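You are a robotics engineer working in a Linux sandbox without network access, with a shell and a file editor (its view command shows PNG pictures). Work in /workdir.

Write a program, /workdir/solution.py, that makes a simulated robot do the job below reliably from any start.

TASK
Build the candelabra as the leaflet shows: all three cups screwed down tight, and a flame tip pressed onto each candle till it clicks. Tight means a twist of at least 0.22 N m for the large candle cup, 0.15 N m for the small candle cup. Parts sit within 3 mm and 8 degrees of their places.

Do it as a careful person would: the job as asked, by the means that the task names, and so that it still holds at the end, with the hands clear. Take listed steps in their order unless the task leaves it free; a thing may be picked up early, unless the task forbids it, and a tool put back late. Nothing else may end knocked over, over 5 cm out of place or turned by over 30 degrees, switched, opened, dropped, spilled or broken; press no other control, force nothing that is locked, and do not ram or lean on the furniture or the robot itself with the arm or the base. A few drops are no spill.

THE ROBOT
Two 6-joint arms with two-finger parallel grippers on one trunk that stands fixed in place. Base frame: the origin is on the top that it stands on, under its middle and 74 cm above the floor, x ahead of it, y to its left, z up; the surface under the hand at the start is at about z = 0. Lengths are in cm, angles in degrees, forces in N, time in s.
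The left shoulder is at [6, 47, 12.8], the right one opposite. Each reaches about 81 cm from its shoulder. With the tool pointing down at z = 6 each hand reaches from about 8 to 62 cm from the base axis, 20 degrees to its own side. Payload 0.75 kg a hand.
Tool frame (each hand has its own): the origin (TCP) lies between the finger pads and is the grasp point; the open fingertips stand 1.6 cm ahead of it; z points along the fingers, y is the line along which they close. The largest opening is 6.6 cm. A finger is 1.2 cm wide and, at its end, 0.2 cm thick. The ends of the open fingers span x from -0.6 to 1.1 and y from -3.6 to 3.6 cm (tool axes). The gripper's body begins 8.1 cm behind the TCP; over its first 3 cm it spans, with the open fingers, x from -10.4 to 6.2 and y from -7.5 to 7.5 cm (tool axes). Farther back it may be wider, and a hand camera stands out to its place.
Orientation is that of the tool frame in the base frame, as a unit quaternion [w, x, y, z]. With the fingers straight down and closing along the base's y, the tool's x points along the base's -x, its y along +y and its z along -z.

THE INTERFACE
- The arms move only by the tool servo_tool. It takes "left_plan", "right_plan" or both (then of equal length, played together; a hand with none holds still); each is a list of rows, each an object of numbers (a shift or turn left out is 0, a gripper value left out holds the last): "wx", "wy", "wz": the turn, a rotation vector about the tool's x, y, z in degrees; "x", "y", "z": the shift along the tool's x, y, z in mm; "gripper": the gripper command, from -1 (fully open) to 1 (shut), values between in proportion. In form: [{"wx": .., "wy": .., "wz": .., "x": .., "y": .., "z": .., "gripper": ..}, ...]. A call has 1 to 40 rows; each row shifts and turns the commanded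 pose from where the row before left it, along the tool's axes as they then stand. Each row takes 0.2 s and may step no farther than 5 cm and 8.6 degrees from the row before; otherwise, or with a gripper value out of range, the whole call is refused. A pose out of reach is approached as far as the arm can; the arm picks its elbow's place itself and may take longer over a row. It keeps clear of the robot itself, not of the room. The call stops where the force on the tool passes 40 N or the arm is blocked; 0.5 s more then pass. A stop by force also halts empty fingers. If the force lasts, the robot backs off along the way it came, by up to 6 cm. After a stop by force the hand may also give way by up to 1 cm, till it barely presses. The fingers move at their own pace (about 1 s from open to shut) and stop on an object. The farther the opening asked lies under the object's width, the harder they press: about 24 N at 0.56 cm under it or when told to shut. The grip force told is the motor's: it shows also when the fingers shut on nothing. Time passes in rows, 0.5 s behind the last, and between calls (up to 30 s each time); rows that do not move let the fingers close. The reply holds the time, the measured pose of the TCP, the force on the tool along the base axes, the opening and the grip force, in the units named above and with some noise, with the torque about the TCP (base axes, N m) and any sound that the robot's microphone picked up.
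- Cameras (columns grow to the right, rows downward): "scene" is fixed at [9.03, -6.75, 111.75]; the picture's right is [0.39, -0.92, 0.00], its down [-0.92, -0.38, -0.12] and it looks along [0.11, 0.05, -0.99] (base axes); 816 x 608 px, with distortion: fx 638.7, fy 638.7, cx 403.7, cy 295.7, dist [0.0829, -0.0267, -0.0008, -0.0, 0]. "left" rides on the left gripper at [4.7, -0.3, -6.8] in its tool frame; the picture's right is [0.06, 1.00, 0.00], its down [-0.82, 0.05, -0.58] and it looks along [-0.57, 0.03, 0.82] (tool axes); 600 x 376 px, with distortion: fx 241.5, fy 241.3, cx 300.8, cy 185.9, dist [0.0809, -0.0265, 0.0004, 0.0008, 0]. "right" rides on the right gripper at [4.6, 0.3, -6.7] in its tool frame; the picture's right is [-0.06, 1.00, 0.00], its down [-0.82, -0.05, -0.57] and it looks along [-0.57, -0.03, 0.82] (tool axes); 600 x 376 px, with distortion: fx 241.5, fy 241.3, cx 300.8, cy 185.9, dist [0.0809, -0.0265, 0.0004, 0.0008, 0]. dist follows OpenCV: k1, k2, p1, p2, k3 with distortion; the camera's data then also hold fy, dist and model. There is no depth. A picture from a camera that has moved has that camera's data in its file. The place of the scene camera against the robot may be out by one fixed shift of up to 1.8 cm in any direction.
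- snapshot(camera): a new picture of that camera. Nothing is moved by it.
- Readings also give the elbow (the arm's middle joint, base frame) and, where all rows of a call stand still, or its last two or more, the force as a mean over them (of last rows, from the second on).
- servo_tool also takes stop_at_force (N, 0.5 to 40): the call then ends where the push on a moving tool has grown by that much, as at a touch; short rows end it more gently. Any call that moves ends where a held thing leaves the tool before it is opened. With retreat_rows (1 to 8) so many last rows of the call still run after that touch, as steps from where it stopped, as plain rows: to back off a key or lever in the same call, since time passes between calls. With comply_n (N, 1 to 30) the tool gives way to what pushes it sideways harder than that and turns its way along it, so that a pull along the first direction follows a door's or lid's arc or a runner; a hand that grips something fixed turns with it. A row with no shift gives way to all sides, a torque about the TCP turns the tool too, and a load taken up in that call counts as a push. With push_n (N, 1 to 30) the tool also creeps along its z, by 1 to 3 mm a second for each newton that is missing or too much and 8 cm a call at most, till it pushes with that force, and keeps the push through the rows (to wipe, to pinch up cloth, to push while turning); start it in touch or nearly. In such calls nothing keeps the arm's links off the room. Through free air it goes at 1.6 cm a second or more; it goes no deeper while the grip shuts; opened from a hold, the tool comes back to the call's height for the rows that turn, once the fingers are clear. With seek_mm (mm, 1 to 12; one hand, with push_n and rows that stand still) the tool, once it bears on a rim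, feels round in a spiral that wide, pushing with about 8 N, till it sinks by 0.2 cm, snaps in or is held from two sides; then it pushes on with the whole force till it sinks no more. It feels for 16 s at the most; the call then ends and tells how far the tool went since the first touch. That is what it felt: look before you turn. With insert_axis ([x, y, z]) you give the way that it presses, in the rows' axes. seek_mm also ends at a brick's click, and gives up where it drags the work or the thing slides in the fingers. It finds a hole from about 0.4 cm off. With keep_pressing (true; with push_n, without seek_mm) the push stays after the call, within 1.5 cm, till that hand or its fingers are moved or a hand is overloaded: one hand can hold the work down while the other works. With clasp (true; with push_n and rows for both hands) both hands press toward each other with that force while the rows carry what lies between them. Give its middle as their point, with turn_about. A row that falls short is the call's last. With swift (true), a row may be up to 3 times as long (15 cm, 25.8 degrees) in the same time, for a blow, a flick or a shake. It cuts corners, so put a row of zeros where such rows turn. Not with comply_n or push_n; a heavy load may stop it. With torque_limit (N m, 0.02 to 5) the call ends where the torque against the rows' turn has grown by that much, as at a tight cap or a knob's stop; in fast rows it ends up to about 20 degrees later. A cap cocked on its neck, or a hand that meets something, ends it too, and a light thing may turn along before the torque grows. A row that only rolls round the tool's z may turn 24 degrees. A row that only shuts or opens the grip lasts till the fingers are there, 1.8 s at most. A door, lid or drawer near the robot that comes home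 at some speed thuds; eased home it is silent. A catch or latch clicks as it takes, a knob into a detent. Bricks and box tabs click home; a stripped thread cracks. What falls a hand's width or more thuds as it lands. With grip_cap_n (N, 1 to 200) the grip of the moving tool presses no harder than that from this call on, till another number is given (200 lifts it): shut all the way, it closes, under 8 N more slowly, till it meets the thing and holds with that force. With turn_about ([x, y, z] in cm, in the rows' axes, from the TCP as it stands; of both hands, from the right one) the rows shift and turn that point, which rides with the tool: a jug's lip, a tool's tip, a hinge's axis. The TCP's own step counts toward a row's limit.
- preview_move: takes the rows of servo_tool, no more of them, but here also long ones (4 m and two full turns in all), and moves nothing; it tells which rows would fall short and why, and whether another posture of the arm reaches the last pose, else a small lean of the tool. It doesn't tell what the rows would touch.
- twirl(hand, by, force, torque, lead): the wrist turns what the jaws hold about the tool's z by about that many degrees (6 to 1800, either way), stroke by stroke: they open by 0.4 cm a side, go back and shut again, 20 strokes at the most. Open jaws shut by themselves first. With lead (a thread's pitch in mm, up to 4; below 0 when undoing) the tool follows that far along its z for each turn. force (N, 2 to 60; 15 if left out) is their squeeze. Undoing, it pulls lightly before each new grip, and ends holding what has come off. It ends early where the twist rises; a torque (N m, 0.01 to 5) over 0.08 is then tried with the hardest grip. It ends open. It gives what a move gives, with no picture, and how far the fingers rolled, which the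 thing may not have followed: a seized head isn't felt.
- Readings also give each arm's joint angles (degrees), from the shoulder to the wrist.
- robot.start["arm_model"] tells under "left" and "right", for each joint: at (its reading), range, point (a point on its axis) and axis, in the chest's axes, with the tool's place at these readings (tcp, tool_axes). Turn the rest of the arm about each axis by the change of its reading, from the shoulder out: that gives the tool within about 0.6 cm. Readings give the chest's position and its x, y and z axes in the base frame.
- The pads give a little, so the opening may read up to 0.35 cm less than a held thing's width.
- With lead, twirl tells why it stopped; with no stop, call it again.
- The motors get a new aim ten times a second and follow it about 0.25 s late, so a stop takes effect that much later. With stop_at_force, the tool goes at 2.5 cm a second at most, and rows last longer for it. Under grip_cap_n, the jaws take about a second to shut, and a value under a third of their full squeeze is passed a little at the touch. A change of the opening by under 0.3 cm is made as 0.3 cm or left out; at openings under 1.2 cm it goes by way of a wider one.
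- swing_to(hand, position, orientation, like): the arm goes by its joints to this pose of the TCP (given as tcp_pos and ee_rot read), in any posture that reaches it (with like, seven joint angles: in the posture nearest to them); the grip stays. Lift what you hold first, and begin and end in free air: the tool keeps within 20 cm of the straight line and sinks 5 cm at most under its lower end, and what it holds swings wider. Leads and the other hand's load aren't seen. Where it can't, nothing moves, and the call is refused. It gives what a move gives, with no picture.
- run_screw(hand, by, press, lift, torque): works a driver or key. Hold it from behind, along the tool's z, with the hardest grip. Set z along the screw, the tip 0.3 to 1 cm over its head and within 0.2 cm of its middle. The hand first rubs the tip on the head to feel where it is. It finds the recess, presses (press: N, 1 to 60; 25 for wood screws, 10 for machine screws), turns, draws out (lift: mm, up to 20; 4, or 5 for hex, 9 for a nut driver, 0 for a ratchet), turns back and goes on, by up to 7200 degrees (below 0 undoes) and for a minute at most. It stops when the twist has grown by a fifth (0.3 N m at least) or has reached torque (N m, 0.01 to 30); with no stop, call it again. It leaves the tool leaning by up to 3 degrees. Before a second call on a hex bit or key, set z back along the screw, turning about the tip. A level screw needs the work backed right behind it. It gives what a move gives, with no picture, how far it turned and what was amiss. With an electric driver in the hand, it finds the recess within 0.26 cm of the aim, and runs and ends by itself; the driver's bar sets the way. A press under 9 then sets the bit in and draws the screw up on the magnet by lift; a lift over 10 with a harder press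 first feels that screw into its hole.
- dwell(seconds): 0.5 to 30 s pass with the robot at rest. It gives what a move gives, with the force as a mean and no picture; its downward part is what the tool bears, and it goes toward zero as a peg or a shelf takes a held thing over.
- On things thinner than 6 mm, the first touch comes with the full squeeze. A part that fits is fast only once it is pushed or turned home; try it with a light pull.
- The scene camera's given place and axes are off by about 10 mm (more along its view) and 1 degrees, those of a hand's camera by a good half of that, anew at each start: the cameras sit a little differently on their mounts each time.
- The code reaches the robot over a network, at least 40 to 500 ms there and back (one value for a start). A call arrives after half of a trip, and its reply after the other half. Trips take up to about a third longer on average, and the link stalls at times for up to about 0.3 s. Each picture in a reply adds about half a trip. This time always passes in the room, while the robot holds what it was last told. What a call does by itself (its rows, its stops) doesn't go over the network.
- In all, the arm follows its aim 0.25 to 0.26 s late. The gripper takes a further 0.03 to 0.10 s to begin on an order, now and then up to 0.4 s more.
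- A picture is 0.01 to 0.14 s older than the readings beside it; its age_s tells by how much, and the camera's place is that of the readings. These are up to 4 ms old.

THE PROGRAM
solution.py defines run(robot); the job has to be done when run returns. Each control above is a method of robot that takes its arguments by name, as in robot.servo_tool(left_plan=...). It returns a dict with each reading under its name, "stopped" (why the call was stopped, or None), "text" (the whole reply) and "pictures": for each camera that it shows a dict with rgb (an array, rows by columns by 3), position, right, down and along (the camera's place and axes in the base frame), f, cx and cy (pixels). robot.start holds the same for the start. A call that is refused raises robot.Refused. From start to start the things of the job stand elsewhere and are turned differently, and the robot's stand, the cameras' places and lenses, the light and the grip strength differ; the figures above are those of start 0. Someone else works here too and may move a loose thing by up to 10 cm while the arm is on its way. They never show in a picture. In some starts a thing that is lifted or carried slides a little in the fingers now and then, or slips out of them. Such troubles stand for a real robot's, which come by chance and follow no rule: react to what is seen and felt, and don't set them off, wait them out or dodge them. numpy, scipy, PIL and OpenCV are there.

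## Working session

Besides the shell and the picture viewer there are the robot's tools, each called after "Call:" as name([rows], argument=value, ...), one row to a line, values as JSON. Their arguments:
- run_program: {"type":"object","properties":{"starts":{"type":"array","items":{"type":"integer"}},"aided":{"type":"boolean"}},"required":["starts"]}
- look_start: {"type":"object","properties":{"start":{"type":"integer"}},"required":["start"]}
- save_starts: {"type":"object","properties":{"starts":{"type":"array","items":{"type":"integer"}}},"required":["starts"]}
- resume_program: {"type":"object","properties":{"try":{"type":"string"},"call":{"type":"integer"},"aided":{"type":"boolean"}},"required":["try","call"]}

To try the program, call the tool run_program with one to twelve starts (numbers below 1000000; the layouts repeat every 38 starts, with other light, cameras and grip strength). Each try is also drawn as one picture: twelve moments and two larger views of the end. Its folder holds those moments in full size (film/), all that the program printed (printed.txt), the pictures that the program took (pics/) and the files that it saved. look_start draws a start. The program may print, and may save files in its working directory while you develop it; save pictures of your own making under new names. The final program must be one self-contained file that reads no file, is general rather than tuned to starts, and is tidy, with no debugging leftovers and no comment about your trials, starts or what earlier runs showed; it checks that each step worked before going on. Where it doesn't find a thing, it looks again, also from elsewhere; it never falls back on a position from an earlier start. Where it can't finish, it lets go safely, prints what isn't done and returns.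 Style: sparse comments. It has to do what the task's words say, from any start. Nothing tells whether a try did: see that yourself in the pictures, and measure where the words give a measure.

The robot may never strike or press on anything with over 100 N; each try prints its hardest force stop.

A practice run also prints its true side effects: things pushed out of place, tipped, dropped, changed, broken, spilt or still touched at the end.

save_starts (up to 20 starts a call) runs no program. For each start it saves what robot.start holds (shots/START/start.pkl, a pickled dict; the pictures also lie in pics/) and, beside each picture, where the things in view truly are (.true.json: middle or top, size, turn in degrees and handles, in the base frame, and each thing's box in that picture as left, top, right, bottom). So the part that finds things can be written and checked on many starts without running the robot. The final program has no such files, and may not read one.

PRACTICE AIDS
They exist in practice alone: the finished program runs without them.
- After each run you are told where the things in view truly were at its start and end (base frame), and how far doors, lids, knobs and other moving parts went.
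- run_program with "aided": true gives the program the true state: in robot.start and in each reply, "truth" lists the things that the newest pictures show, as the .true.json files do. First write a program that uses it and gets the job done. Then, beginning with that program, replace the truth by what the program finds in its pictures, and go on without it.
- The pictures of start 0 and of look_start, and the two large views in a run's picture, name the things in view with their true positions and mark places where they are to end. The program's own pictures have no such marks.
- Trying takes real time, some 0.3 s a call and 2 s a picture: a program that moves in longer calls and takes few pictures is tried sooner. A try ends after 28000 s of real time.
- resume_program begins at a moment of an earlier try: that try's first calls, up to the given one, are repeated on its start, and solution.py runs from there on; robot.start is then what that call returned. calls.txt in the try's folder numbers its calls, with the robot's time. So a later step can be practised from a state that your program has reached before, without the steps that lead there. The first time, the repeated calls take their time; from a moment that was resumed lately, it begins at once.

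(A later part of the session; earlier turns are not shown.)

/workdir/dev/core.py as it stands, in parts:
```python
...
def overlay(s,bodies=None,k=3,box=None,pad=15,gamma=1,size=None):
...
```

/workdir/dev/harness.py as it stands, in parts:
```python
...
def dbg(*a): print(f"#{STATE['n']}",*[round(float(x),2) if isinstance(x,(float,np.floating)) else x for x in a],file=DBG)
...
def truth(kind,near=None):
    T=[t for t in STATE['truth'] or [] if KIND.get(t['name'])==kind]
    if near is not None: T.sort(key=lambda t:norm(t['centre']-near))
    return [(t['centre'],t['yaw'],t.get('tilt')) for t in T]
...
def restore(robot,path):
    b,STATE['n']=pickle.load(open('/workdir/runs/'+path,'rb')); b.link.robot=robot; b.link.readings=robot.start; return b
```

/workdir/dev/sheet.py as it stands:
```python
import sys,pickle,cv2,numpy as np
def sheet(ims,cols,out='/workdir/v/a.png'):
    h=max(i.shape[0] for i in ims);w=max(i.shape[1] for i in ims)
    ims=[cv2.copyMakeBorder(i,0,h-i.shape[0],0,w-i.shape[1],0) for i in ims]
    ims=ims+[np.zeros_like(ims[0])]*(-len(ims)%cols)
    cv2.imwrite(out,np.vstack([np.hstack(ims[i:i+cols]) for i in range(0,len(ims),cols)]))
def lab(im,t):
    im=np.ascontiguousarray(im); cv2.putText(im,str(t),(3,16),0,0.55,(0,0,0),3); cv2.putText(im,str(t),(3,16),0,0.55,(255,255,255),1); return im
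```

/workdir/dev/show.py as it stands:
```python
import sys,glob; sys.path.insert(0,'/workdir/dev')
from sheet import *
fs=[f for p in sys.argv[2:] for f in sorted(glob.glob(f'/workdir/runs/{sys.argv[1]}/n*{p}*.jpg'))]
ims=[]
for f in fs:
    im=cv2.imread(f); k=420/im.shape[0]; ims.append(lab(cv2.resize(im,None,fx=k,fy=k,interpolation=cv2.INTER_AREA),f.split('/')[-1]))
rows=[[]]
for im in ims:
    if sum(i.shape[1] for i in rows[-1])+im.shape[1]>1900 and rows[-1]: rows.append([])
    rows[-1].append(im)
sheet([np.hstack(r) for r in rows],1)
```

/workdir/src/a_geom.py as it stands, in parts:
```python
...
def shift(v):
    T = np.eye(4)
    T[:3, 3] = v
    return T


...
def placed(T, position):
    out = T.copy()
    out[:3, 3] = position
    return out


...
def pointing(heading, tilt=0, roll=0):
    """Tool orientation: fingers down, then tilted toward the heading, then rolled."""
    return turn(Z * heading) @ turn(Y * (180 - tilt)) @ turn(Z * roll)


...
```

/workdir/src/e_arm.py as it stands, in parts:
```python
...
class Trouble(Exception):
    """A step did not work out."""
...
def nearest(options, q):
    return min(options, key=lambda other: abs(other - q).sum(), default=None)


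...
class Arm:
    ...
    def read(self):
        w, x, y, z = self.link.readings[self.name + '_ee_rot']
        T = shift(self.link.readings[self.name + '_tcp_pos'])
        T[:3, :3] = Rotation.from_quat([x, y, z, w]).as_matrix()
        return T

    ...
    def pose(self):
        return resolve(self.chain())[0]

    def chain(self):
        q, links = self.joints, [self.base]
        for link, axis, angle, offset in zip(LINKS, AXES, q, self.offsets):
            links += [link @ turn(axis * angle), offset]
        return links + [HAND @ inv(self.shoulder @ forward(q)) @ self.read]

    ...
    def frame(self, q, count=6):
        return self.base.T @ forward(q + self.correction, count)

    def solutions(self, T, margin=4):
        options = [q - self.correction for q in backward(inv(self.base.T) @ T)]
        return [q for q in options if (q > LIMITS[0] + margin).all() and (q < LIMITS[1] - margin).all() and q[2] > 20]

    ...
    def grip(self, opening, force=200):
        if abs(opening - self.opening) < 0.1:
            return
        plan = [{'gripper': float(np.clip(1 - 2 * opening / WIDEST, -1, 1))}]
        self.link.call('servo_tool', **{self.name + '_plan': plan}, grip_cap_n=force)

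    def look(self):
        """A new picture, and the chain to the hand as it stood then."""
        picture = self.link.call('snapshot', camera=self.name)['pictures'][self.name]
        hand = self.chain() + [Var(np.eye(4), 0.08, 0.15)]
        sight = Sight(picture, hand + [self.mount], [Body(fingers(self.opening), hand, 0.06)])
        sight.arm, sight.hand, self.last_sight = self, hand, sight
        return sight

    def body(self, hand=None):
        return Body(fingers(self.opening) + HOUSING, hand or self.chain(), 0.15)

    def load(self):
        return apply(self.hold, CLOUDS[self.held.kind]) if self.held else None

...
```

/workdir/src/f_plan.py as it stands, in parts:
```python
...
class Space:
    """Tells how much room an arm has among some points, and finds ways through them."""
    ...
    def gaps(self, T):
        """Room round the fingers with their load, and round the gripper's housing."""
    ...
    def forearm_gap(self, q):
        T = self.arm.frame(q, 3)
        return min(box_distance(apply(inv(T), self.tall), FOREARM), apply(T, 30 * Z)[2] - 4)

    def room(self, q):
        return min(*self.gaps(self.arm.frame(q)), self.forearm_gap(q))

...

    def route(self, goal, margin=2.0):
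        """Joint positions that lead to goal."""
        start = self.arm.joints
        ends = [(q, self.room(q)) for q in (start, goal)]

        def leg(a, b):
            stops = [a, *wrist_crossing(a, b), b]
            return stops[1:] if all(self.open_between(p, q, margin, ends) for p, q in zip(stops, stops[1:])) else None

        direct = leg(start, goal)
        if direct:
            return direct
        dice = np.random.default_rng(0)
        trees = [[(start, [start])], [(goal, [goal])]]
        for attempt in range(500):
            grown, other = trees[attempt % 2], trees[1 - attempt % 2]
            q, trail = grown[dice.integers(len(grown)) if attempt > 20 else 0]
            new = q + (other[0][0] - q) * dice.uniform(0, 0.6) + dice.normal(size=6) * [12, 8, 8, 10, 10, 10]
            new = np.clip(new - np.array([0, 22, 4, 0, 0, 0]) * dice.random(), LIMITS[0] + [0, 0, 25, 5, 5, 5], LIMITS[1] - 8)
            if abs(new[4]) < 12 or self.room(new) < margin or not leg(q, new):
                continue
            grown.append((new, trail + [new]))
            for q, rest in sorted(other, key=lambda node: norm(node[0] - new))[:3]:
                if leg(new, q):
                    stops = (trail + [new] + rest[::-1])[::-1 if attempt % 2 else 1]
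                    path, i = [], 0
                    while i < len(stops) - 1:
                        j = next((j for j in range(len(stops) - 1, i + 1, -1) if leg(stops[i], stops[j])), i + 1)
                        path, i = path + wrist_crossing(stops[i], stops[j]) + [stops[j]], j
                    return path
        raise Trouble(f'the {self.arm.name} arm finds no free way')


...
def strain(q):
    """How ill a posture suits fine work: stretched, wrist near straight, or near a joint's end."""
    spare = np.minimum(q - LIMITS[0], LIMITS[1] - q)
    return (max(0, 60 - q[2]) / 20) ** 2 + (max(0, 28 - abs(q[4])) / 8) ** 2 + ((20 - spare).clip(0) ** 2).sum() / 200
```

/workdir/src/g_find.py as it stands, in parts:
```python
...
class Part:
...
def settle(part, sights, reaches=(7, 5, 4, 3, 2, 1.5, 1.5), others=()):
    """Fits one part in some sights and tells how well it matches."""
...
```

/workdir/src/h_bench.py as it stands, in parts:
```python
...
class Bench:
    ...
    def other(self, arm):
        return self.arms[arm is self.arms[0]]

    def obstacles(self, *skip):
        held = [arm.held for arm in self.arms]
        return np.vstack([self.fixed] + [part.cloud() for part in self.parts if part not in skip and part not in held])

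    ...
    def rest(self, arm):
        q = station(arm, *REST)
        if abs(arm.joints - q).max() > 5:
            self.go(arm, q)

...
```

```bash
cd /workdir; cat runs/020_start18/debug.txt | cut -c1-300
```

```text
#138 PLAN bead right 3.37 45.0 0.0 [108.    15.57 128.13 -60.73  53.78 134.13] [  49.66   27.68   87.17   39.8    88.02 -123.22]
#142 resight bead 0.88 [  9.98 -11.98   1.  ] [ 0.05 -0.    0.05  0.01  0.01 -0.01]
#146 resight bead 0.88 [  9.97 -12.01   1.  ] [ 0.08 -0.    0.08  0.02  0.01 -0.02]
#152 reached -0.04 (array([-0.07, -0.03, -0.01]), array([-0.1,  0.1, -1.5]))
#159 hold bead 0.71 open 3.04 [-0.06 -0.03  0.02  0.24 -0.   -0.  ]
#166 gauge bead [0.79, 0.72] hold [ 0.01 -0.   -0.02 -0.05 -0.15 -0.  ] foot [-0.08  0.12  0.01  0.06 -0.02  0.  ] doubt [0.46 0.29 0.29]
#180 in 0.6 (array([-0.01,  0.05,  0.6 ]), array([-1.02, -0.33,  0.88])) [([22.0, -7.7, 20.1], -8.0, 1)] [([22.1, -7.7, 9.9], 113.0, 0)]
#195 down 0.14 (array([-0.  ,  0.05, -0.14]), array([-0.13,  0.1 , -0.03])) [([22.0, -7.7, 8.9], -7.0, 1)] [([22.1, -7.7, 9.9], 113.0, 0)] [2.8, 2.2, 3.3]
#200 [([22.0, -7.7, 8.8], -6.0, 0)] [([22.1, -7.7, 9.9], 113.0, 0)]
#201 CHECKPOINT bead
#201 PLAN hub left 1.76 35.0 0.0 [ -64.27   10.75  127.43   25.71   69.94 -151.41] [-75.38  22.44  86.13   6.16  35.88  -8.46]
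#205 resight hub 0.88 [23.33 30.19  1.38] [ 0.01  0.    0.01  0.09  0.17 -0.06]
#208 resight hub 0.8 [23.32 30.16  1.39] [ 0.05  0.    0.07  0.13  0.01 -0.09]
#214 reached 0.01 (array([ 0.04, -0.  , -0.01]), array([-0.22, -0.01,  0.15]))
#221 hold hub 0.59 open 5.32 [ 0.03 -0.02  0.06 -0.13 -0.16  0.15]
#227 gauge hub [0.85, 0.61] hold [ 0.01 -0.01 -0.   -0.05 -0.06 -0.28] foot [ 0.05 -0.02  0.06 -0.2   0.14  0.  ] doubt [0.18 0.35 0.29]
#240 in 0.01 (array([0.04, 0.04, 0.01]), array([ 0.76,  1.03, -0.46])) [([22.0, -7.6, 21.0], -10.0, 1)] [([22.1, -7.7, 9.9], 113.0, 0)]
#241 seek [([22.0, -7.6, 14.0], -10.0, 2)] [([22.1, -7.7, 9.9], 113.0, 0)]
#245 down 0.4 (array([ 0.03,  0.09, -0.4 ]), array([0.9 , 0.47, 0.12])) [([22.0, -7.6, 11.5], -10.0, 0)] [([22.1, -7.7, 9.9], 113.0, 0)] [-0.1, -1.4, 1.1]
#250 [([22.0, -7.6, 11.2], -10.0, 0)] [([22.1, -7.7, 9.9], 113.0, 0)]
#251 CHECKPOINT hub
#251 PLAN upper column right 1.32 25.0 0.0 [ 27.6   35.21  77.36 -25.14  74.26 112.47] [ 70.18  -1.55 106.99  -5.69  49.81  14.53]
#255 resight upper column 0.86 [ 52.24 -32.18   2.8 ] [ 0.01  0.    0.02 -0.09 -0.06  0.04]
#259 resight upper column 0.88 [ 52.26 -32.21   2.8 ] [ 0.01 -0.    0.03 -0.01 -0.15  0.  ]
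#265 reached -0.0 (array([-0.01, -0.  ,  0.  ]), array([-0.22, -0.07, -0.31]))
#272 hold upper column 0.85 open 1.99 [-0.02  0.06  0.12 -0.05 -0.   -0.  ]
#279 gauge upper column [0.69, 0.84] hold [-0.    0.02  0.01 -0.19 -0.03 -0.  ] foot [-0.02  0.04 -0.04  0.18 -0.03 -0.  ] doubt [0.16 0.24 0.41]
#293 in 0.86 (array([ 0.  , -0.01,  0.86]), array([-1.34, -0.77,  0.02])) [([22.1, -7.7, 21.7], -127.0, 2)] [([22.1, -7.7, 9.9], 113.0, 0)]
#296 down 4.7 (array([-0.02,  0.05, -4.7 ]), array([-0.95,  0.01, -0.05])) [([22.1, -7.7, 20.1], -127.0, 1)] [([22.1, -7.7, 9.9], 113.0, 0)] [1.3, 0.8, 3.8]
#301 [([22.1, -7.7, 15.4], -131.0, 0)] [([22.1, -7.7, 9.9], 113.0, 0)]
#302 CHECKPOINT upper_column
#302 PLAN large pan right 1.44 15.0 0.0 [ 26.87  13.19 112.49  16.72  59.23  65.38] [  71.69    2.82   93.25   -7.12   70.21 -150.11]
#305 resight large pan 0.54 [ 35.05 -26.09   2.4 ] [ 0.04  0.   -0.16 -0.03  0.02 -0.01]
#308 resight large pan 0.47 [ 35.05 -26.11   2.37] [ 0.01  0.   -0.03 -0.11  0.01 -0.03]
#314 reached 0.04 (array([-0.01, -0.01, -0.04]), array([-0.03, -0.04, -0.29]))
#321 hold large pan 0.47 open 5.71 [ 0.02 -0.05 -0.16 -0.77 -0.14 -0.  ]
#329 gauge large pan [0.65, 0.24, 0.44] hold [ 0.03 -0.01  0.24  1.16  0.65  0.  ] foot [-0.05 -0.11  0.03  0.29  0.26  0.  ] doubt [0.36 0.35 0.62]
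#343 in 0.39 (array([ 0.05, -0.04,  0.39]), array([-1.33, -0.27, -0.77])) [([22.2, -7.6, 20.1], -179.0, 1)] [([22.1, -7.7, 9.9], 113.0, 0)]
#344 STOP servo_tool stopped in row 2 (right hand): it sank and bears again, or is held from two sides; the commanded pose is now the measured one
#344 seek [([22.1, -7.6, 18.8], -178.0, 2)] [([22.1, -7.7, 9.9], 112.0, 0)]
#346 down 0.21 (array([ 0.02,  0.05, -0.21]), array([-0.99, -0.28, -0.45])) [([22.2, -7.7, 19.2], -179.0, 2)] [([22.1, -7.7, 9.9], 112.0, 0)] [-2.4, -10.8, -4.5]
#351 [([22.1, -7.7, 18.8], -179.0, 0)] [([22.1, -7.7, 9.9], 112.0, 0)]
#352 CHECKPOINT large_pan
```

```bash
cd /workdir; python dev/show.py 020_start18 large_pan hold_hub gauge_upper; python - <<'E'
import json,glob
seen={}
for f in glob.glob('/workdir/shots/*/pics/*scene.true.json')+glob.glob('/workdir/shots/*/*scene.true.json'):
    d=json.load(open(f)); d=d if isinstance(d,list) else d.get('things',d)
    for t in d:
        if t['name'] not in seen: seen[t['name']]={k:v for k,v in t.items() if k not in('name','box')}
for k,v in seen.items():
    if any(w in k for w in('cand','column','hub','pan','flame','rack','tray')): print(k,v)
E
```

```text
candelabra foot {'centre': [28.1, -9.5, 9.9], 'size': [12.0, 12.0, 19.7], 'yaw': -89.0, 'tilt': 0, 'foot_top_z': [0.0, 19.7]}
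vase column {'centre': [46.2, -2.4, 2.4], 'size': [3.8, 3.8, 4.8], 'yaw': -44.0, 'tilt': 0, 'foot_top_z': [0.0, 4.8]}
column bead {'centre': [43.7, -13.8, 1.0], 'size': [3.2, 3.2, 2.0], 'yaw': 19.0, 'tilt': 0, 'foot_top_z': [0.0, 2.0]}
arm hub {'centre': [12.9, -9.8, 1.4], 'size': [5.4, 5.4, 2.8], 'yaw': -123.0, 'tilt': 0, 'foot_top_z': [0.0, 2.8]}
upper column {'centre': [45.0, -23.1, 2.8], 'size': [2.2, 2.2, 5.6], 'yaw': 72.0, 'tilt': 0, 'foot_top_z': [0.0, 5.6]}
large drip pan {'centre': [32.4, -37.5, 2.6], 'size': [5.8, 5.8, 1.1], 'yaw': -95.0, 'tilt': 0, 'foot_top_z': [2.0, 3.1]}
candle arm {'centre': [16.8, 26.8, 0.7], 'size': [7.7, 1.8, 6.6], 'yaw': -7.0, 'tilt': 90, 'foot_top_z': [-0.5, 1.9]}
small drip pan {'centre': [31.7, -45.9, 2.6], 'size': [4.6, 4.6, 1.1], 'yaw': -95.0, 'tilt': 0, 'foot_top_z': [2.0, 3.1]}
battery candle {'centre': [35.2, -56.5, 3.4], 'size': [2.0, 2.0, 6.8], 'yaw': -46.0, 'tilt': 0, 'foot_top_z': [0.0, 6.8]}
large candle cup {'centre': [11.0, -1.2, 1.7], 'size': [3.5, 3.5, 3.4], 'yaw': -34.0, 'tilt': 0, 'foot_top_z': [0.0, 3.4]}
small candle cup {'centre': [8.4, -25.9, 1.7], 'size': [2.9, 2.9, 3.4], 'yaw': -161.0, 'tilt': 0, 'foot_top_z': [0.0, 3.4]}
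flame tip {'centre': [32.8, 32.5, 3.7], 'size': [1.5, 1.5, 3.0], 'yaw': -100.0, 'tilt': 0, 'foot_top_z': [2.2, 5.2]}
```

View /workdir/v/a.png

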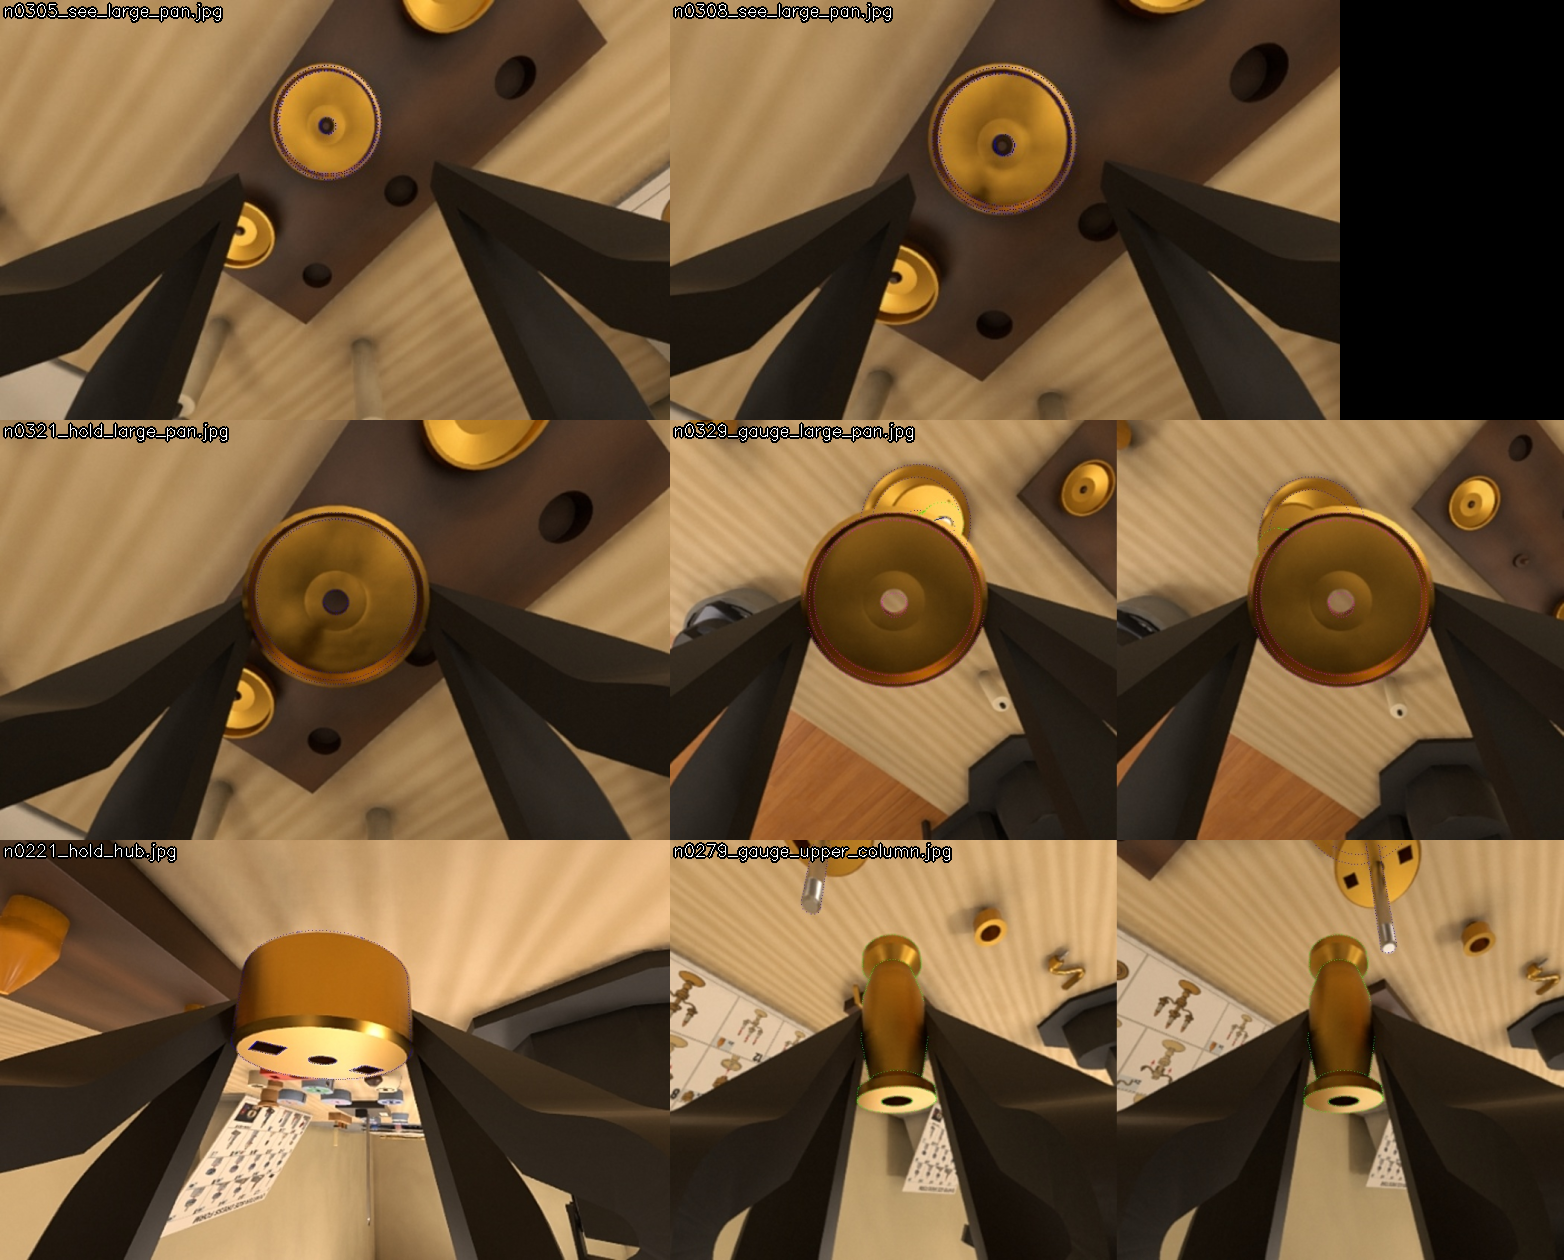

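```bash
cd /workdir; cat dev/prof.py; cat > solution.py <<'E'
import sys; sys.path.insert(0,'/workdir/dev')
from harness import *
def run(robot):
    try:
        b=restore(robot,'020_start18/ck_large_pan.pkl'); foot=b.parts[0]; STATE['keep']=False; OUT=[]
        for kind,ai in (('large pan',1),('small pan',1),('small cup',1),('candle',1),('large cup',0),('flame',0),('arm',0)):
            a=b.arms[ai]; b.rest(b.other(a)); a.grip(WIDEST)
            part=min([p for p in b.parts if p.kind==kind],key=lambda p:norm(p.centre-(22,-22*(2*ai-1),0))); sp=Space(a,b.obstacles())
            for tilt,roll in ((30,180),(10,0),(40,0),(60,0)):
                opts=[]
                for back in (3,4.5,6):
                  for h in range(0,360,20):
                    T=placed(pointing(h,tilt,roll),part.centre)@shift(-(back+norm(CENTRES[kind][2])*.6)*Z)
                    opts+=[(strain(q)+back+abs(q-a.joints).sum()/300+3*(q[4]<0),q) for q in a.solutions(T) if sp.room(q)>1.0]
                if not opts: dbg('none',kind,tilt); continue
                try: b.go(a,min(opts,key=first)[1])
                except Trouble as e: dbg(e); continue
                s=b.look(a); OUT.append((kind,s,part.pose,truth(kind,part.centre)[:1]))
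        pickle.dump(OUT,open('views.pkl','wb'))
    except Exception: dbg(traceback.format_exc()); print('failed')
E
```

```text
from core import *
import core
def refine(SS,kinds,reaches=(3,2,2,1.5,1.5,1.5),step=.15,fix={}):
    """joint fit of all chain vars and the profile vertices of the named kinds (dev only)"""
    lat=[(k,i) for k in kinds for i,(s,_) in enumerate(SHAPES[k]) if isinstance(s,Lathe)]
    P0={ki:SHAPES[ki[0]][ki[1]][0].profile.copy() for ki in lat}
    for reach in reaches:
        f=Fit(SS,()); col={}; N=f.size
        for ki in lat: col[ki]=N; N+=P0[ki].size
        bias={}
        blocks=[]
        for S,b in f.pairs:
            k=[k for k in kinds if SHAPES[k] is b.shapes]
            for i,(sh,off) in enumerate(b.shapes):
                one=Body([(sh,off)],b.chain); E=S.outline(one,[o if o is not b else Body([x for x in b.shapes if x[0] is not sh],b.chain) for o in S.bodies])
                if not len(E): continue
                T=b.pose; P,px,n,G=S.trace(T,E); o,tr=S.measure(px,n,reach,E[:,10:]); tr=tr*np.maximum(E[:,9],.4)
                J=np.zeros((len(E),N+1)); J[:,:f.size]=f.lever(b.chain,P,G)-f.lever(S.chain,P,G); J[:,N]=E[:,9]
                if k and (k[0],i) in col:
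                    Q=apply(inv(off),E[:,:3]); rz=np.column_stack([np.hypot(Q[:,0],Q[:,1]),Q[:,2]]); A,B=sh.profile,sh.next
                    u=(((rz[:,None]-A)*(B-A)).sum(2)/((B-A)**2).sum(1)).clip(0,1); d=norm(A+(B-A)*u[...,None]-rz[:,None],axis=2); j=d.argmin(1); r=np.arange(len(j)); u=u[r,j]
                    Gl=G@(T@off)[:3,:3]; g=np.column_stack([(Gl[:,:2]*unit(Q[:,:2])).sum(1),Gl[:,2]]); c=col[k[0],i]
                    for a in (0,1):
                        J[r,c+2*j+a]+=g[:,a]*(1-u); J[r,c+2*((j+1)%len(A))+a]+=g[:,a]*u
                used=np.flatnonzero(J.any(0)); blocks.append((J[:,used],used,o,tr))
        st=np.r_[f.stiffness,np.zeros(N+1-f.size)]; pull=np.zeros(N+1); pull[:f.size]=-np.concatenate([twist(inv(v.prior)@v.T) for v in f.columns])*f.stiffness; st[N]=1
        for ki,c in col.items():
            p=SHAPES[ki[0]][ki[1]][0].profile; w=np.full(p.shape,step**-2*4.); w[P0[ki]==0]=1e9
            for z in fix.get(ki[0],()): w[:,1][P0[ki][:,1]==z]=1e9
            # keep level faces level and upright faces upright
            st[c:c+p.size]=w.ravel(); pull[c:c+p.size]=(w*(P0[ki]-p)).ravel()
        C=np.zeros((N+1,N+1))
        for ki,c in col.items():
            p=P0[ki]
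            for j in range(len(p)):
                j2=(j+1)%len(p)
                for a in(0,1):
                    if p[j,a]==p[j2,a]:
                        ix=[c+2*j+a,c+2*j2+a]; C[np.ix_(ix,ix)]+=1e7*np.array([[1,-1],[-1,1]])
        d=np.zeros(N+1)
        for it in range(4):
            H=np.diag(st)+C; g=pull.copy()
            for J,used,o,tr in blocks:
                w=tr/(1+((o-J@d[used])/(.3*reach))**2)/(.6*reach)**2; H[np.ix_(used,used)]+=J.T@(J*w[:,None]); g[used]+=J.T@(w*o)
            d=np.linalg.solve(H,g)
        for v,k in f.columns.items(): v.T=v.T@motion(d[k:k+6])
        for ki,c in col.items():
            sh,off=SHAPES[ki[0]][ki[1]]; p=(sh.profile+d[c:c+sh.profile.size].reshape(-1,2)).round(4); p[P0[ki]==0]=0; SHAPES[ki[0]][ki[1]]=(Lathe(p,sh.tone),off)
    sd=np.sqrt(np.diag(np.linalg.inv(H))); print('edge bias px',d[N].round(2))
    for ki,c in col.items():
        p=SHAPES[ki[0]][ki[1]][0].profile; s=sd[c:c+p.size].reshape(-1,2)
        print(ki,' '.join('(%.2f%s,%.2f%s)'%(a[0],'?'*int(b[0]>.03),a[1],'?'*int(b[1]>.03)) for a,b in zip(p,s)))
```

Call:
resume_program(try="020_start18", call=352)

```text
start 18: the program ran to its end; ended at 643 s after 12 calls; force stops 0; side effects: none; picture: runs/021_start18/film.png
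truly, at the start (base frame, cm): candelabra foot middle [28.2, -1.6, 9.9], turned 121.0 degrees; vase column middle [46.0, 10.9, 2.4], turned 178.0 degrees; column bead middle [10.2, -11.8, 1.0], turned -161.0 degrees; arm hub middle [23.5, 30.1, 1.4], turned 133.0 degrees; upper column middle [52.5, -32.0, 2.8], turned 100.0 degrees; large drip pan middle [35.1, -26.0, 2.6], turned -90.0 degrees; candle arm middle [10.2, 28.3, 0.7], turned -51.0 degrees; small drip pan middle [35.1, -34.5, 2.6], turned -90.0 degrees; candle arm middle [35.8, 15.7, 2.7], turned 150.0 degrees; small drip pan middle [35.1, -17.5, 2.6], turned -90.0 degrees; battery candle middle [39.0, -44.3, 3.4], turned -51.0 degrees; battery candle middle [49.5, -38.3, 3.4], turned -158.0 degrees; battery candle middle [14.3, -27.3, 3.4], turned 142.0 degrees; large candle cup middle [17.1, 12.6, 1.7], turned -109.0 degrees; small candle cup middle [18.1, -19.3, 1.7], turned -80.0 degrees; small candle cup middle [21.5, -45.1, 1.7], turned 165.0 degrees
truly, at the end (base frame, cm): candelabra foot middle [22.1, -7.7, 9.9], turned 112.0 degrees; arm hub middle [22.0, -7.6, 11.2], turned -10.0 degrees; large drip pan middle [22.1, -7.7, 18.8], turned -179.0 degrees; candle arm middle [10.2, 28.3, 0.7], turned -51.0 degrees; small drip pan middle [34.9, -34.6, 2.6], turned -90.0 degrees; candle arm middle [35.8, 15.7, 2.7], turned 150.0 degrees; small drip pan middle [34.8, -17.6, 2.6], turned -90.0 degrees; battery candle middle [39.0, -44.3, 3.4], turned -51.0 degrees; battery candle middle [49.5, -38.3, 3.4], turned -158.0 degrees; battery candle middle [14.3, -27.3, 3.4], turned 142.0 degrees; large candle cup middle [17.1, 12.6, 1.7], turned -109.0 degrees; small candle cup middle [18.1, -19.3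, 1.7], turned -80.0 degrees; small candle cup middle [21.5, -45.1, 1.7], turned 165.0 degrees; flame tip middle [32.4, 34.2, 3.7], turned -89.0 degrees; flame tip middle [32.6, 27.2, 3.7], turned -89.0 degrees; flame tip middle [32.7, 20.2, 3.7], turned -89.0 degrees
failed
```

```bash
cd /workdir; cat runs/021_start18/debug.txt | tail -8; sed -i 's/sp=Space(a,b.obstacles())/sp=Space(a,b.obstacles()); dbg(kind)/' solution.py
```

```text
    ~~~~~~~^^^^^^^^
  File "/workdir/src/h_bench.py", line 100, in go
    arm.follow(Space(arm, points, load=arm.load()).route(q))
               ~~~~~~~~~~~~~~~~~~~~~~~~~~~~~~~~~~~~~~~~~^^^
  File "/workdir/src/f_plan.py", line 79, in route
    raise Trouble(f'the {self.arm.name} arm finds no free way')
core.Trouble: the right arm finds no free way
```

```bash
cd /workdir; python - <<'E'
p='src/f_plan.py'; s=open(p).read()
old=s[s.index("        dice = np.random.default_rng(0)\n        trees"):s.index("            if abs(new[4]) < 12 or")]
new='''        dice = np.random.default_rng(0)
        trees = [[(start, [start])], [(goal, [goal])]]
        for attempt in range(600):
            grown, other = trees[attempt % 2], trees[1 - attempt % 2]
            q, trail = grown[dice.integers(len(grown)) if attempt > 20 else 0]
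            if dice.random() < 0.25:
                T = shift(dice.uniform(0, 14) * Z) @ self.arm.frame(q) @ shift(-dice.uniform(0, 8) * Z)
                new = nearest(self.arm.solutions(T), q)
                if new is None:
                    continue
            else:
                new = q + (other[0][0] - q) * dice.uniform(0, 0.6) + dice.normal(size=6) * [12, 8, 8, 10, 10, 10]
                new = new - np.array([0, 22, 4, 0, 0, 0]) * dice.random()
                new = np.clip(new, LIMITS[0] + [0, 0, 25, 5, 5, 5], LIMITS[1] - 8)
'''
s=s.replace(old,new)
open(p,'w').write(s)
p='dev/harness.py'; s=open(p).read()
s+='''_route=Space.route
def route(self,goal,*a,**k):
    t=time.process_time()
    try: return _route(self,goal,*a,**k)
    except Trouble:
        link=self.arm.link; r=link.robot; link.robot=None; pickle.dump((self,goal),open(f"route_{STATE['n']}.pkl",'wb')); link.robot=r; raise
    finally:
        if time.process_time()-t>3: dbg('slow route',time.process_time()-t)
Space.route=route
'''
open(p,'w').write(s)
E
sed -i "s/^        pickle.dump(OUT,open('views.pkl','wb'))//; s/    except Exception: dbg(traceback.format_exc()); print('failed')/    except Exception: dbg(traceback.format_exc()); print('failed')\n    b.link.robot=None; pickle.dump(OUT,open('views.pkl','wb'))/" solution.py
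```

```text
(no output)
```

Call:
resume_program(try="020_start18", call=352)

```text
start 18: the program ran to its end; ended at 635 s after 6 calls; force stops 0; side effects: none; picture: runs/022_start18/film.png
truly, at the start (base frame, cm): candelabra foot middle [28.2, -1.6, 9.9], turned 121.0 degrees; vase column middle [46.0, 10.9, 2.4], turned 178.0 degrees; column bead middle [10.2, -11.8, 1.0], turned -161.0 degrees; arm hub middle [23.5, 30.1, 1.4], turned 133.0 degrees; upper column middle [52.5, -32.0, 2.8], turned 100.0 degrees; large drip pan middle [35.1, -26.0, 2.6], turned -90.0 degrees; candle arm middle [10.2, 28.3, 0.7], turned -51.0 degrees; small drip pan middle [35.1, -34.5, 2.6], turned -90.0 degrees; candle arm middle [35.8, 15.7, 2.7], turned 150.0 degrees; small drip pan middle [35.1, -17.5, 2.6], turned -90.0 degrees; battery candle middle [39.0, -44.3, 3.4], turned -51.0 degrees; battery candle middle [49.5, -38.3, 3.4], turned -158.0 degrees; battery candle middle [14.3, -27.3, 3.4], turned 142.0 degrees; large candle cup middle [17.1, 12.6, 1.7], turned -109.0 degrees; small candle cup middle [18.1, -19.3, 1.7], turned -80.0 degrees; small candle cup middle [21.5, -45.1, 1.7], turned 165.0 degrees
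truly, at the end (base frame, cm): candelabra foot middle [22.1, -7.7, 9.9], turned 112.0 degrees; arm hub middle [22.0, -7.6, 11.2], turned -10.0 degrees; large drip pan middle [22.1, -7.7, 18.8], turned -179.0 degrees; candle arm middle [10.2, 28.3, 0.7], turned -51.0 degrees; small drip pan middle [34.9, -34.6, 2.6], turned -90.0 degrees; candle arm middle [35.8, 15.7, 2.7], turned 150.0 degrees; small drip pan middle [34.8, -17.6, 2.6], turned -90.0 degrees; battery candle middle [39.0, -44.3, 3.4], turned -51.0 degrees; battery candle middle [49.5, -38.3, 3.4], turned -158.0 degrees; battery candle middle [14.3, -27.3, 3.4], turned 142.0 degrees; large candle cup middle [17.1, 12.6, 1.7], turned -109.0 degrees; small candle cup middle [18.1, -19.3, 1.7], turned -80.0 degrees; small candle cup middle [21.5, -45.1, 1.7], turned 165.0 degrees; flame tip middle [32.4, 34.2, 3.7], turned -89.0 degrees; flame tip middle [32.6, 27.2, 3.7], turned -89.0 degrees; flame tip middle [32.7, 20.2, 3.7], turned -89.0 degrees
failed
```

```bash
cd /workdir; cat runs/022_start18/debug.txt | tail -22; ls runs/022_start18; tail -5 runs/022_start18/calls.txt | cut -c1-200
```

```text
#356 the right arm finds no free way
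#356 slow route 6.76
#356 the right arm finds no free way
#356 slow route 6.71
#358 slow route 17.45
#358 Traceback (most recent call last):
  File "solution.py", line 7, in run
    a=b.arms[ai]; b.rest(b.other(a)); a.grip(WIDEST)
                  ~~~~~~^^^^^^^^^^^^
  File "/workdir/src/h_bench.py", line 105, in rest
    self.go(arm, q)
    ~~~~~~~^^^^^^^^
  File "/workdir/src/h_bench.py", line 100, in go
    arm.follow(Space(arm, points, load=arm.load()).route(q))
               ~~~~~~~~~~~~~~~~~~~~~~~~~~~~~~~~~~~~~~~~~^^^
  File "/workdir/dev/harness.py", line 48, in route
    try: return _route(self,goal,*a,**k)
                ~~~~~~^^^^^^^^^^^^^^^^^^
  File "/workdir/src/f_plan.py", line 86, in route
    raise Trouble(f'the {self.arm.name} arm finds no free way')
core.Trouble: the right arm finds no free way

calls.txt
debug.txt
film
film.png
pics
printed.txt
route_354.pkl
route_356.pkl
route_358.pkl
solution.py
views.pkl
354 558.9 s snapshot
355 596.7 s servo_tool
356 596.9 s snapshot
357 634.2 s servo_tool
358 634.4 s snapshot
```

```bash
cd /workdir; cat runs/022_start18/debug.txt | head -8; python - <<'E'
import sys; sys.path.insert(0,'dev')
from core import *
import core
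for n in (354,356,358):
    sp,goal=pickle.load(open(f'runs/022_start18/route_{n}.pkl','rb')); a=sp.arm
    print(n,a.joints,goal,[ (sp.gaps(a.frame(q)),sp.forearm_gap(q)) for q in (a.joints,goal)],a.pose[:3,3],a.frame(goal)[:3,3],len(sp.points))
    for d in (2,4,8):
        print('   ',[round(sp.room(q),2) if q is not None else None for q0 in (a.joints,goal) for q in (nearest(a.solutions(a.frame(q0)@shift(-d*Z)),q0),nearest(a.solutions(shift(d*Z)@a.frame(q0)),q0))])
E
```

```text
#352 large pan
#354 none large pan 10
#354 none large pan 40
#354 none large pan 60
#354 small pan
#354 none small pan 30
#354 none small pan 10
#354 none small pan 40
354 [  79.9   -8.8  101.5  -20.4   64.  -134. ] [  45.26   19.61  109.76   27.57   81.51 -144.64] [((np.float64(1.1458269968967432), np.float64(9.628236117085537)), np.float64(12.885412333552996)), ((np.float64(1.6781516323125683), np.float64(1.6746857453650983)), np.float64(9.486051364125071))] [19.14 -9.91 24.79] [ 20.49 -19.46   4.78] 11231
    [np.float64(1.66), np.float64(1.55), np.float64(1.49), np.float64(1.54)]
    [np.float64(2.22), np.float64(3.77), np.float64(1.43), np.float64(1.4)]
    [np.float64(9.53), np.float64(9.65), np.float64(2.45), np.float64(1.43)]
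356 [  27.4   18.7  128.8   55.3   74.4 -148.5] [  31.4    -1.46  134.5    31.26   76.02 -142.42] [((np.float64(1.4957206068631488), np.float64(1.4246393865104636)), np.float64(10.037053115675086)), ((np.float64(1.7928706948437776), np.float64(7.701724768853819)), np.float64(11.350588396240433))] [ 20.75 -21.6    3.78] [ 17.09 -28.56   7.19] 11227
    [np.float64(1.31), np.float64(1.36), np.float64(1.65), np.float64(1.79)]
    [np.float64(1.28), np.float64(1.5), np.float64(1.62), np.float64(1.79)]
    [np.float64(2.99), np.float64(5.06), np.float64(10.61), np.float64(3.33)]
358 [  23.2   14.5  129.8   36.4   86.9 -155.2] [  5.71 -28.18 114.51   0.2   93.05 -22.69] [((np.float64(1.764299562376538), np.float64(3.5069790821329923)), np.float64(12.016786965177381)), ((np.float64(22.399999999999988), np.float64(12.069631342938022)), np.float64(18.162171529888003))] [ 18.04 -29.08   5.96] [ 27. -45.  24.] 11227
    [np.float64(1.61), np.float64(1.77), np.float64(13.7), np.float64(13.7)]
    [np.float64(1.65), np.float64(1.77), np.float64(15.42), np.float64(15.42)]
    [np.float64(4.42), np.float64(4.21), np.float64(17.63), np.float64(17.63)]
```

```bash
cd /workdir; python - <<'E'
p='src/f_plan.py'; s=open(p).read()
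s=s.replace('''    def route(self, goal, margin=2.0):
        """Joint positions that lead to goal."""
        start = self.arm.joints
''','''    def route(self, goal):
        """Joint positions that lead to goal, with as wide a margin as can be had."""
        for margin in (2.0, 1.2, 0.6):
            path = self.search(self.arm.joints, goal, margin)
            if path:
                return path
        raise Trouble(f'the {self.arm.name} arm finds no free way')

    def search(self, start, goal, margin):
''')
s=s.replace("""                    return path
        raise Trouble(f'the {self.arm.name} arm finds no free way')
""","""                    return path
        return None
""").replace("range(600)","range(400)")
open(p,'w').write(s)
E
python - <<'E'
import sys; sys.path.insert(0,'/workdir/dev')
from core import *
for n in (354,356,358):
    sp,goal=pickle.load(open(f'/workdir/runs/022_start18/route_{n}.pkl','rb')); t=time.time(); print(len(sp.route(goal)),time.time()-t)
E
python - <<'E'
s=open('/workdir/solution.py').read()
s=s.replace("for back in (3,4.5,6):","for back in (3,5,7,9):").replace("range(0,360,20)","range(0,360,30)").replace("if not opts: dbg","  if opts: break\n                if not opts: dbg")
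open('/workdir/solution.py','w').write(s)
E
```

```text
3 11.89349627494812
3 5.351746082305908
2 12.463929414749146
```

Call:
resume_program(try="020_start18", call=352)

```text
start 18: the program ran to its end; ended at 884 s after 64 calls; force stops 0; side effects: none; picture: runs/023_start18/film.png
truly, at the start (base frame, cm): candelabra foot middle [28.2, -1.6, 9.9], turned 121.0 degrees; vase column middle [46.0, 10.9, 2.4], turned 178.0 degrees; column bead middle [10.2, -11.8, 1.0], turned -161.0 degrees; arm hub middle [23.5, 30.1, 1.4], turned 133.0 degrees; upper column middle [52.5, -32.0, 2.8], turned 100.0 degrees; large drip pan middle [35.1, -26.0, 2.6], turned -90.0 degrees; candle arm middle [10.2, 28.3, 0.7], turned -51.0 degrees; small drip pan middle [35.1, -34.5, 2.6], turned -90.0 degrees; candle arm middle [35.8, 15.7, 2.7], turned 150.0 degrees; small drip pan middle [35.1, -17.5, 2.6], turned -90.0 degrees; battery candle middle [39.0, -44.3, 3.4], turned -51.0 degrees; battery candle middle [49.5, -38.3, 3.4], turned -158.0 degrees; battery candle middle [14.3, -27.3, 3.4], turned 142.0 degrees; large candle cup middle [17.1, 12.6, 1.7], turned -109.0 degrees; small candle cup middle [18.1, -19.3, 1.7], turned -80.0 degrees; small candle cup middle [21.5, -45.1, 1.7], turned 165.0 degrees
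truly, at the end (base frame, cm): candelabra foot middle [22.1, -7.7, 9.9], turned 112.0 degrees; vase column middle [22.1, -7.7, 5.4], turned -124.0 degrees; arm hub middle [22.0, -7.6, 11.2], turned -10.0 degrees; large drip pan middle [22.1, -7.7, 18.8], turned -179.0 degrees; candle arm middle [10.2, 28.3, 0.7], turned -51.0 degrees; small drip pan middle [34.9, -34.6, 2.6], turned -90.0 degrees; candle arm middle [35.8, 15.7, 2.7], turned 150.0 degrees; small drip pan middle [34.8, -17.6, 2.6], turned -90.0 degrees; battery candle middle [39.0, -44.3, 3.4], turned -51.0 degrees; battery candle middle [49.5, -38.3, 3.4], turned -158.0 degrees; battery candle middle [14.3, -27.3, 3.4], turned 142.0 degrees; large candle cup middle [17.1, 12.6, 1.7], turned -109.0 degrees; small candle cup middle [18.1, -19.3, 1.7], turned -80.0 degrees; small candle cup middle [21.5, -45.1, 1.7], turned 165.0 degrees; flame tip middle [32.4, 34.2, 3.7], turned -89.0 degrees; flame tip middle [32.6, 27.2, 3.7], turned -89.0 degrees
```

```bash
cd /workdir; cat runs/023_start18/debug.txt | tail -22; cat > dev/t23.py <<'E'
from core import *
V=pickle.load(open('/workdir/runs/023_start18/views.pkl','rb'))
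def load(kind):
    S=[v for v in V if v[0]==kind]; part=Part(kind,S[0][2]); 
    if kind=='large pan': part.chain[0].spread[2]=.15
    return part,[v[1] for v in S]
if __name__=='__main__':
    ims=[]
    for kind in sys.argv[1:]:
        part,SS=load(kind); print(kind,settle(part,SS,CLOSE),part.pose[:3,3])
        ims+=[overlay(s,[part.body()],size=380,pad=8) for s in SS]
    sheet(ims,4)
E
cd dev; python t23.py 'large pan' 'small pan' 'small cup' 'large cup'
```

```text
#352 large pan
#360 small pan
#369 small cup
#369 slow route 12.35
#372 slow route 11.39
#374 slow route 5.51
#376 slow route 6.3
#378 candle
#378 slow route 14.74
#380 slow route 3.87
#382 slow route 9.69
#384 slow route 11.11
#386 slow route 12.88
#388 large cup
#388 slow route 16.12
#390 slow route 4.57
#392 slow route 8.91
#394 slow route 8.53
#397 flame
#407 arm
#411 slow route 11.47
large pan 0.6073034726060348 [21.75 -7.7  18.1 ]
small pan 0.7465029730611984 [ 34.57 -17.63   2.1 ]
small cup 0.7876287760790923 [ 17.91 -19.42   0.02]
large cup 0.7802642384430504 [16.79 12.48  0.03]
```

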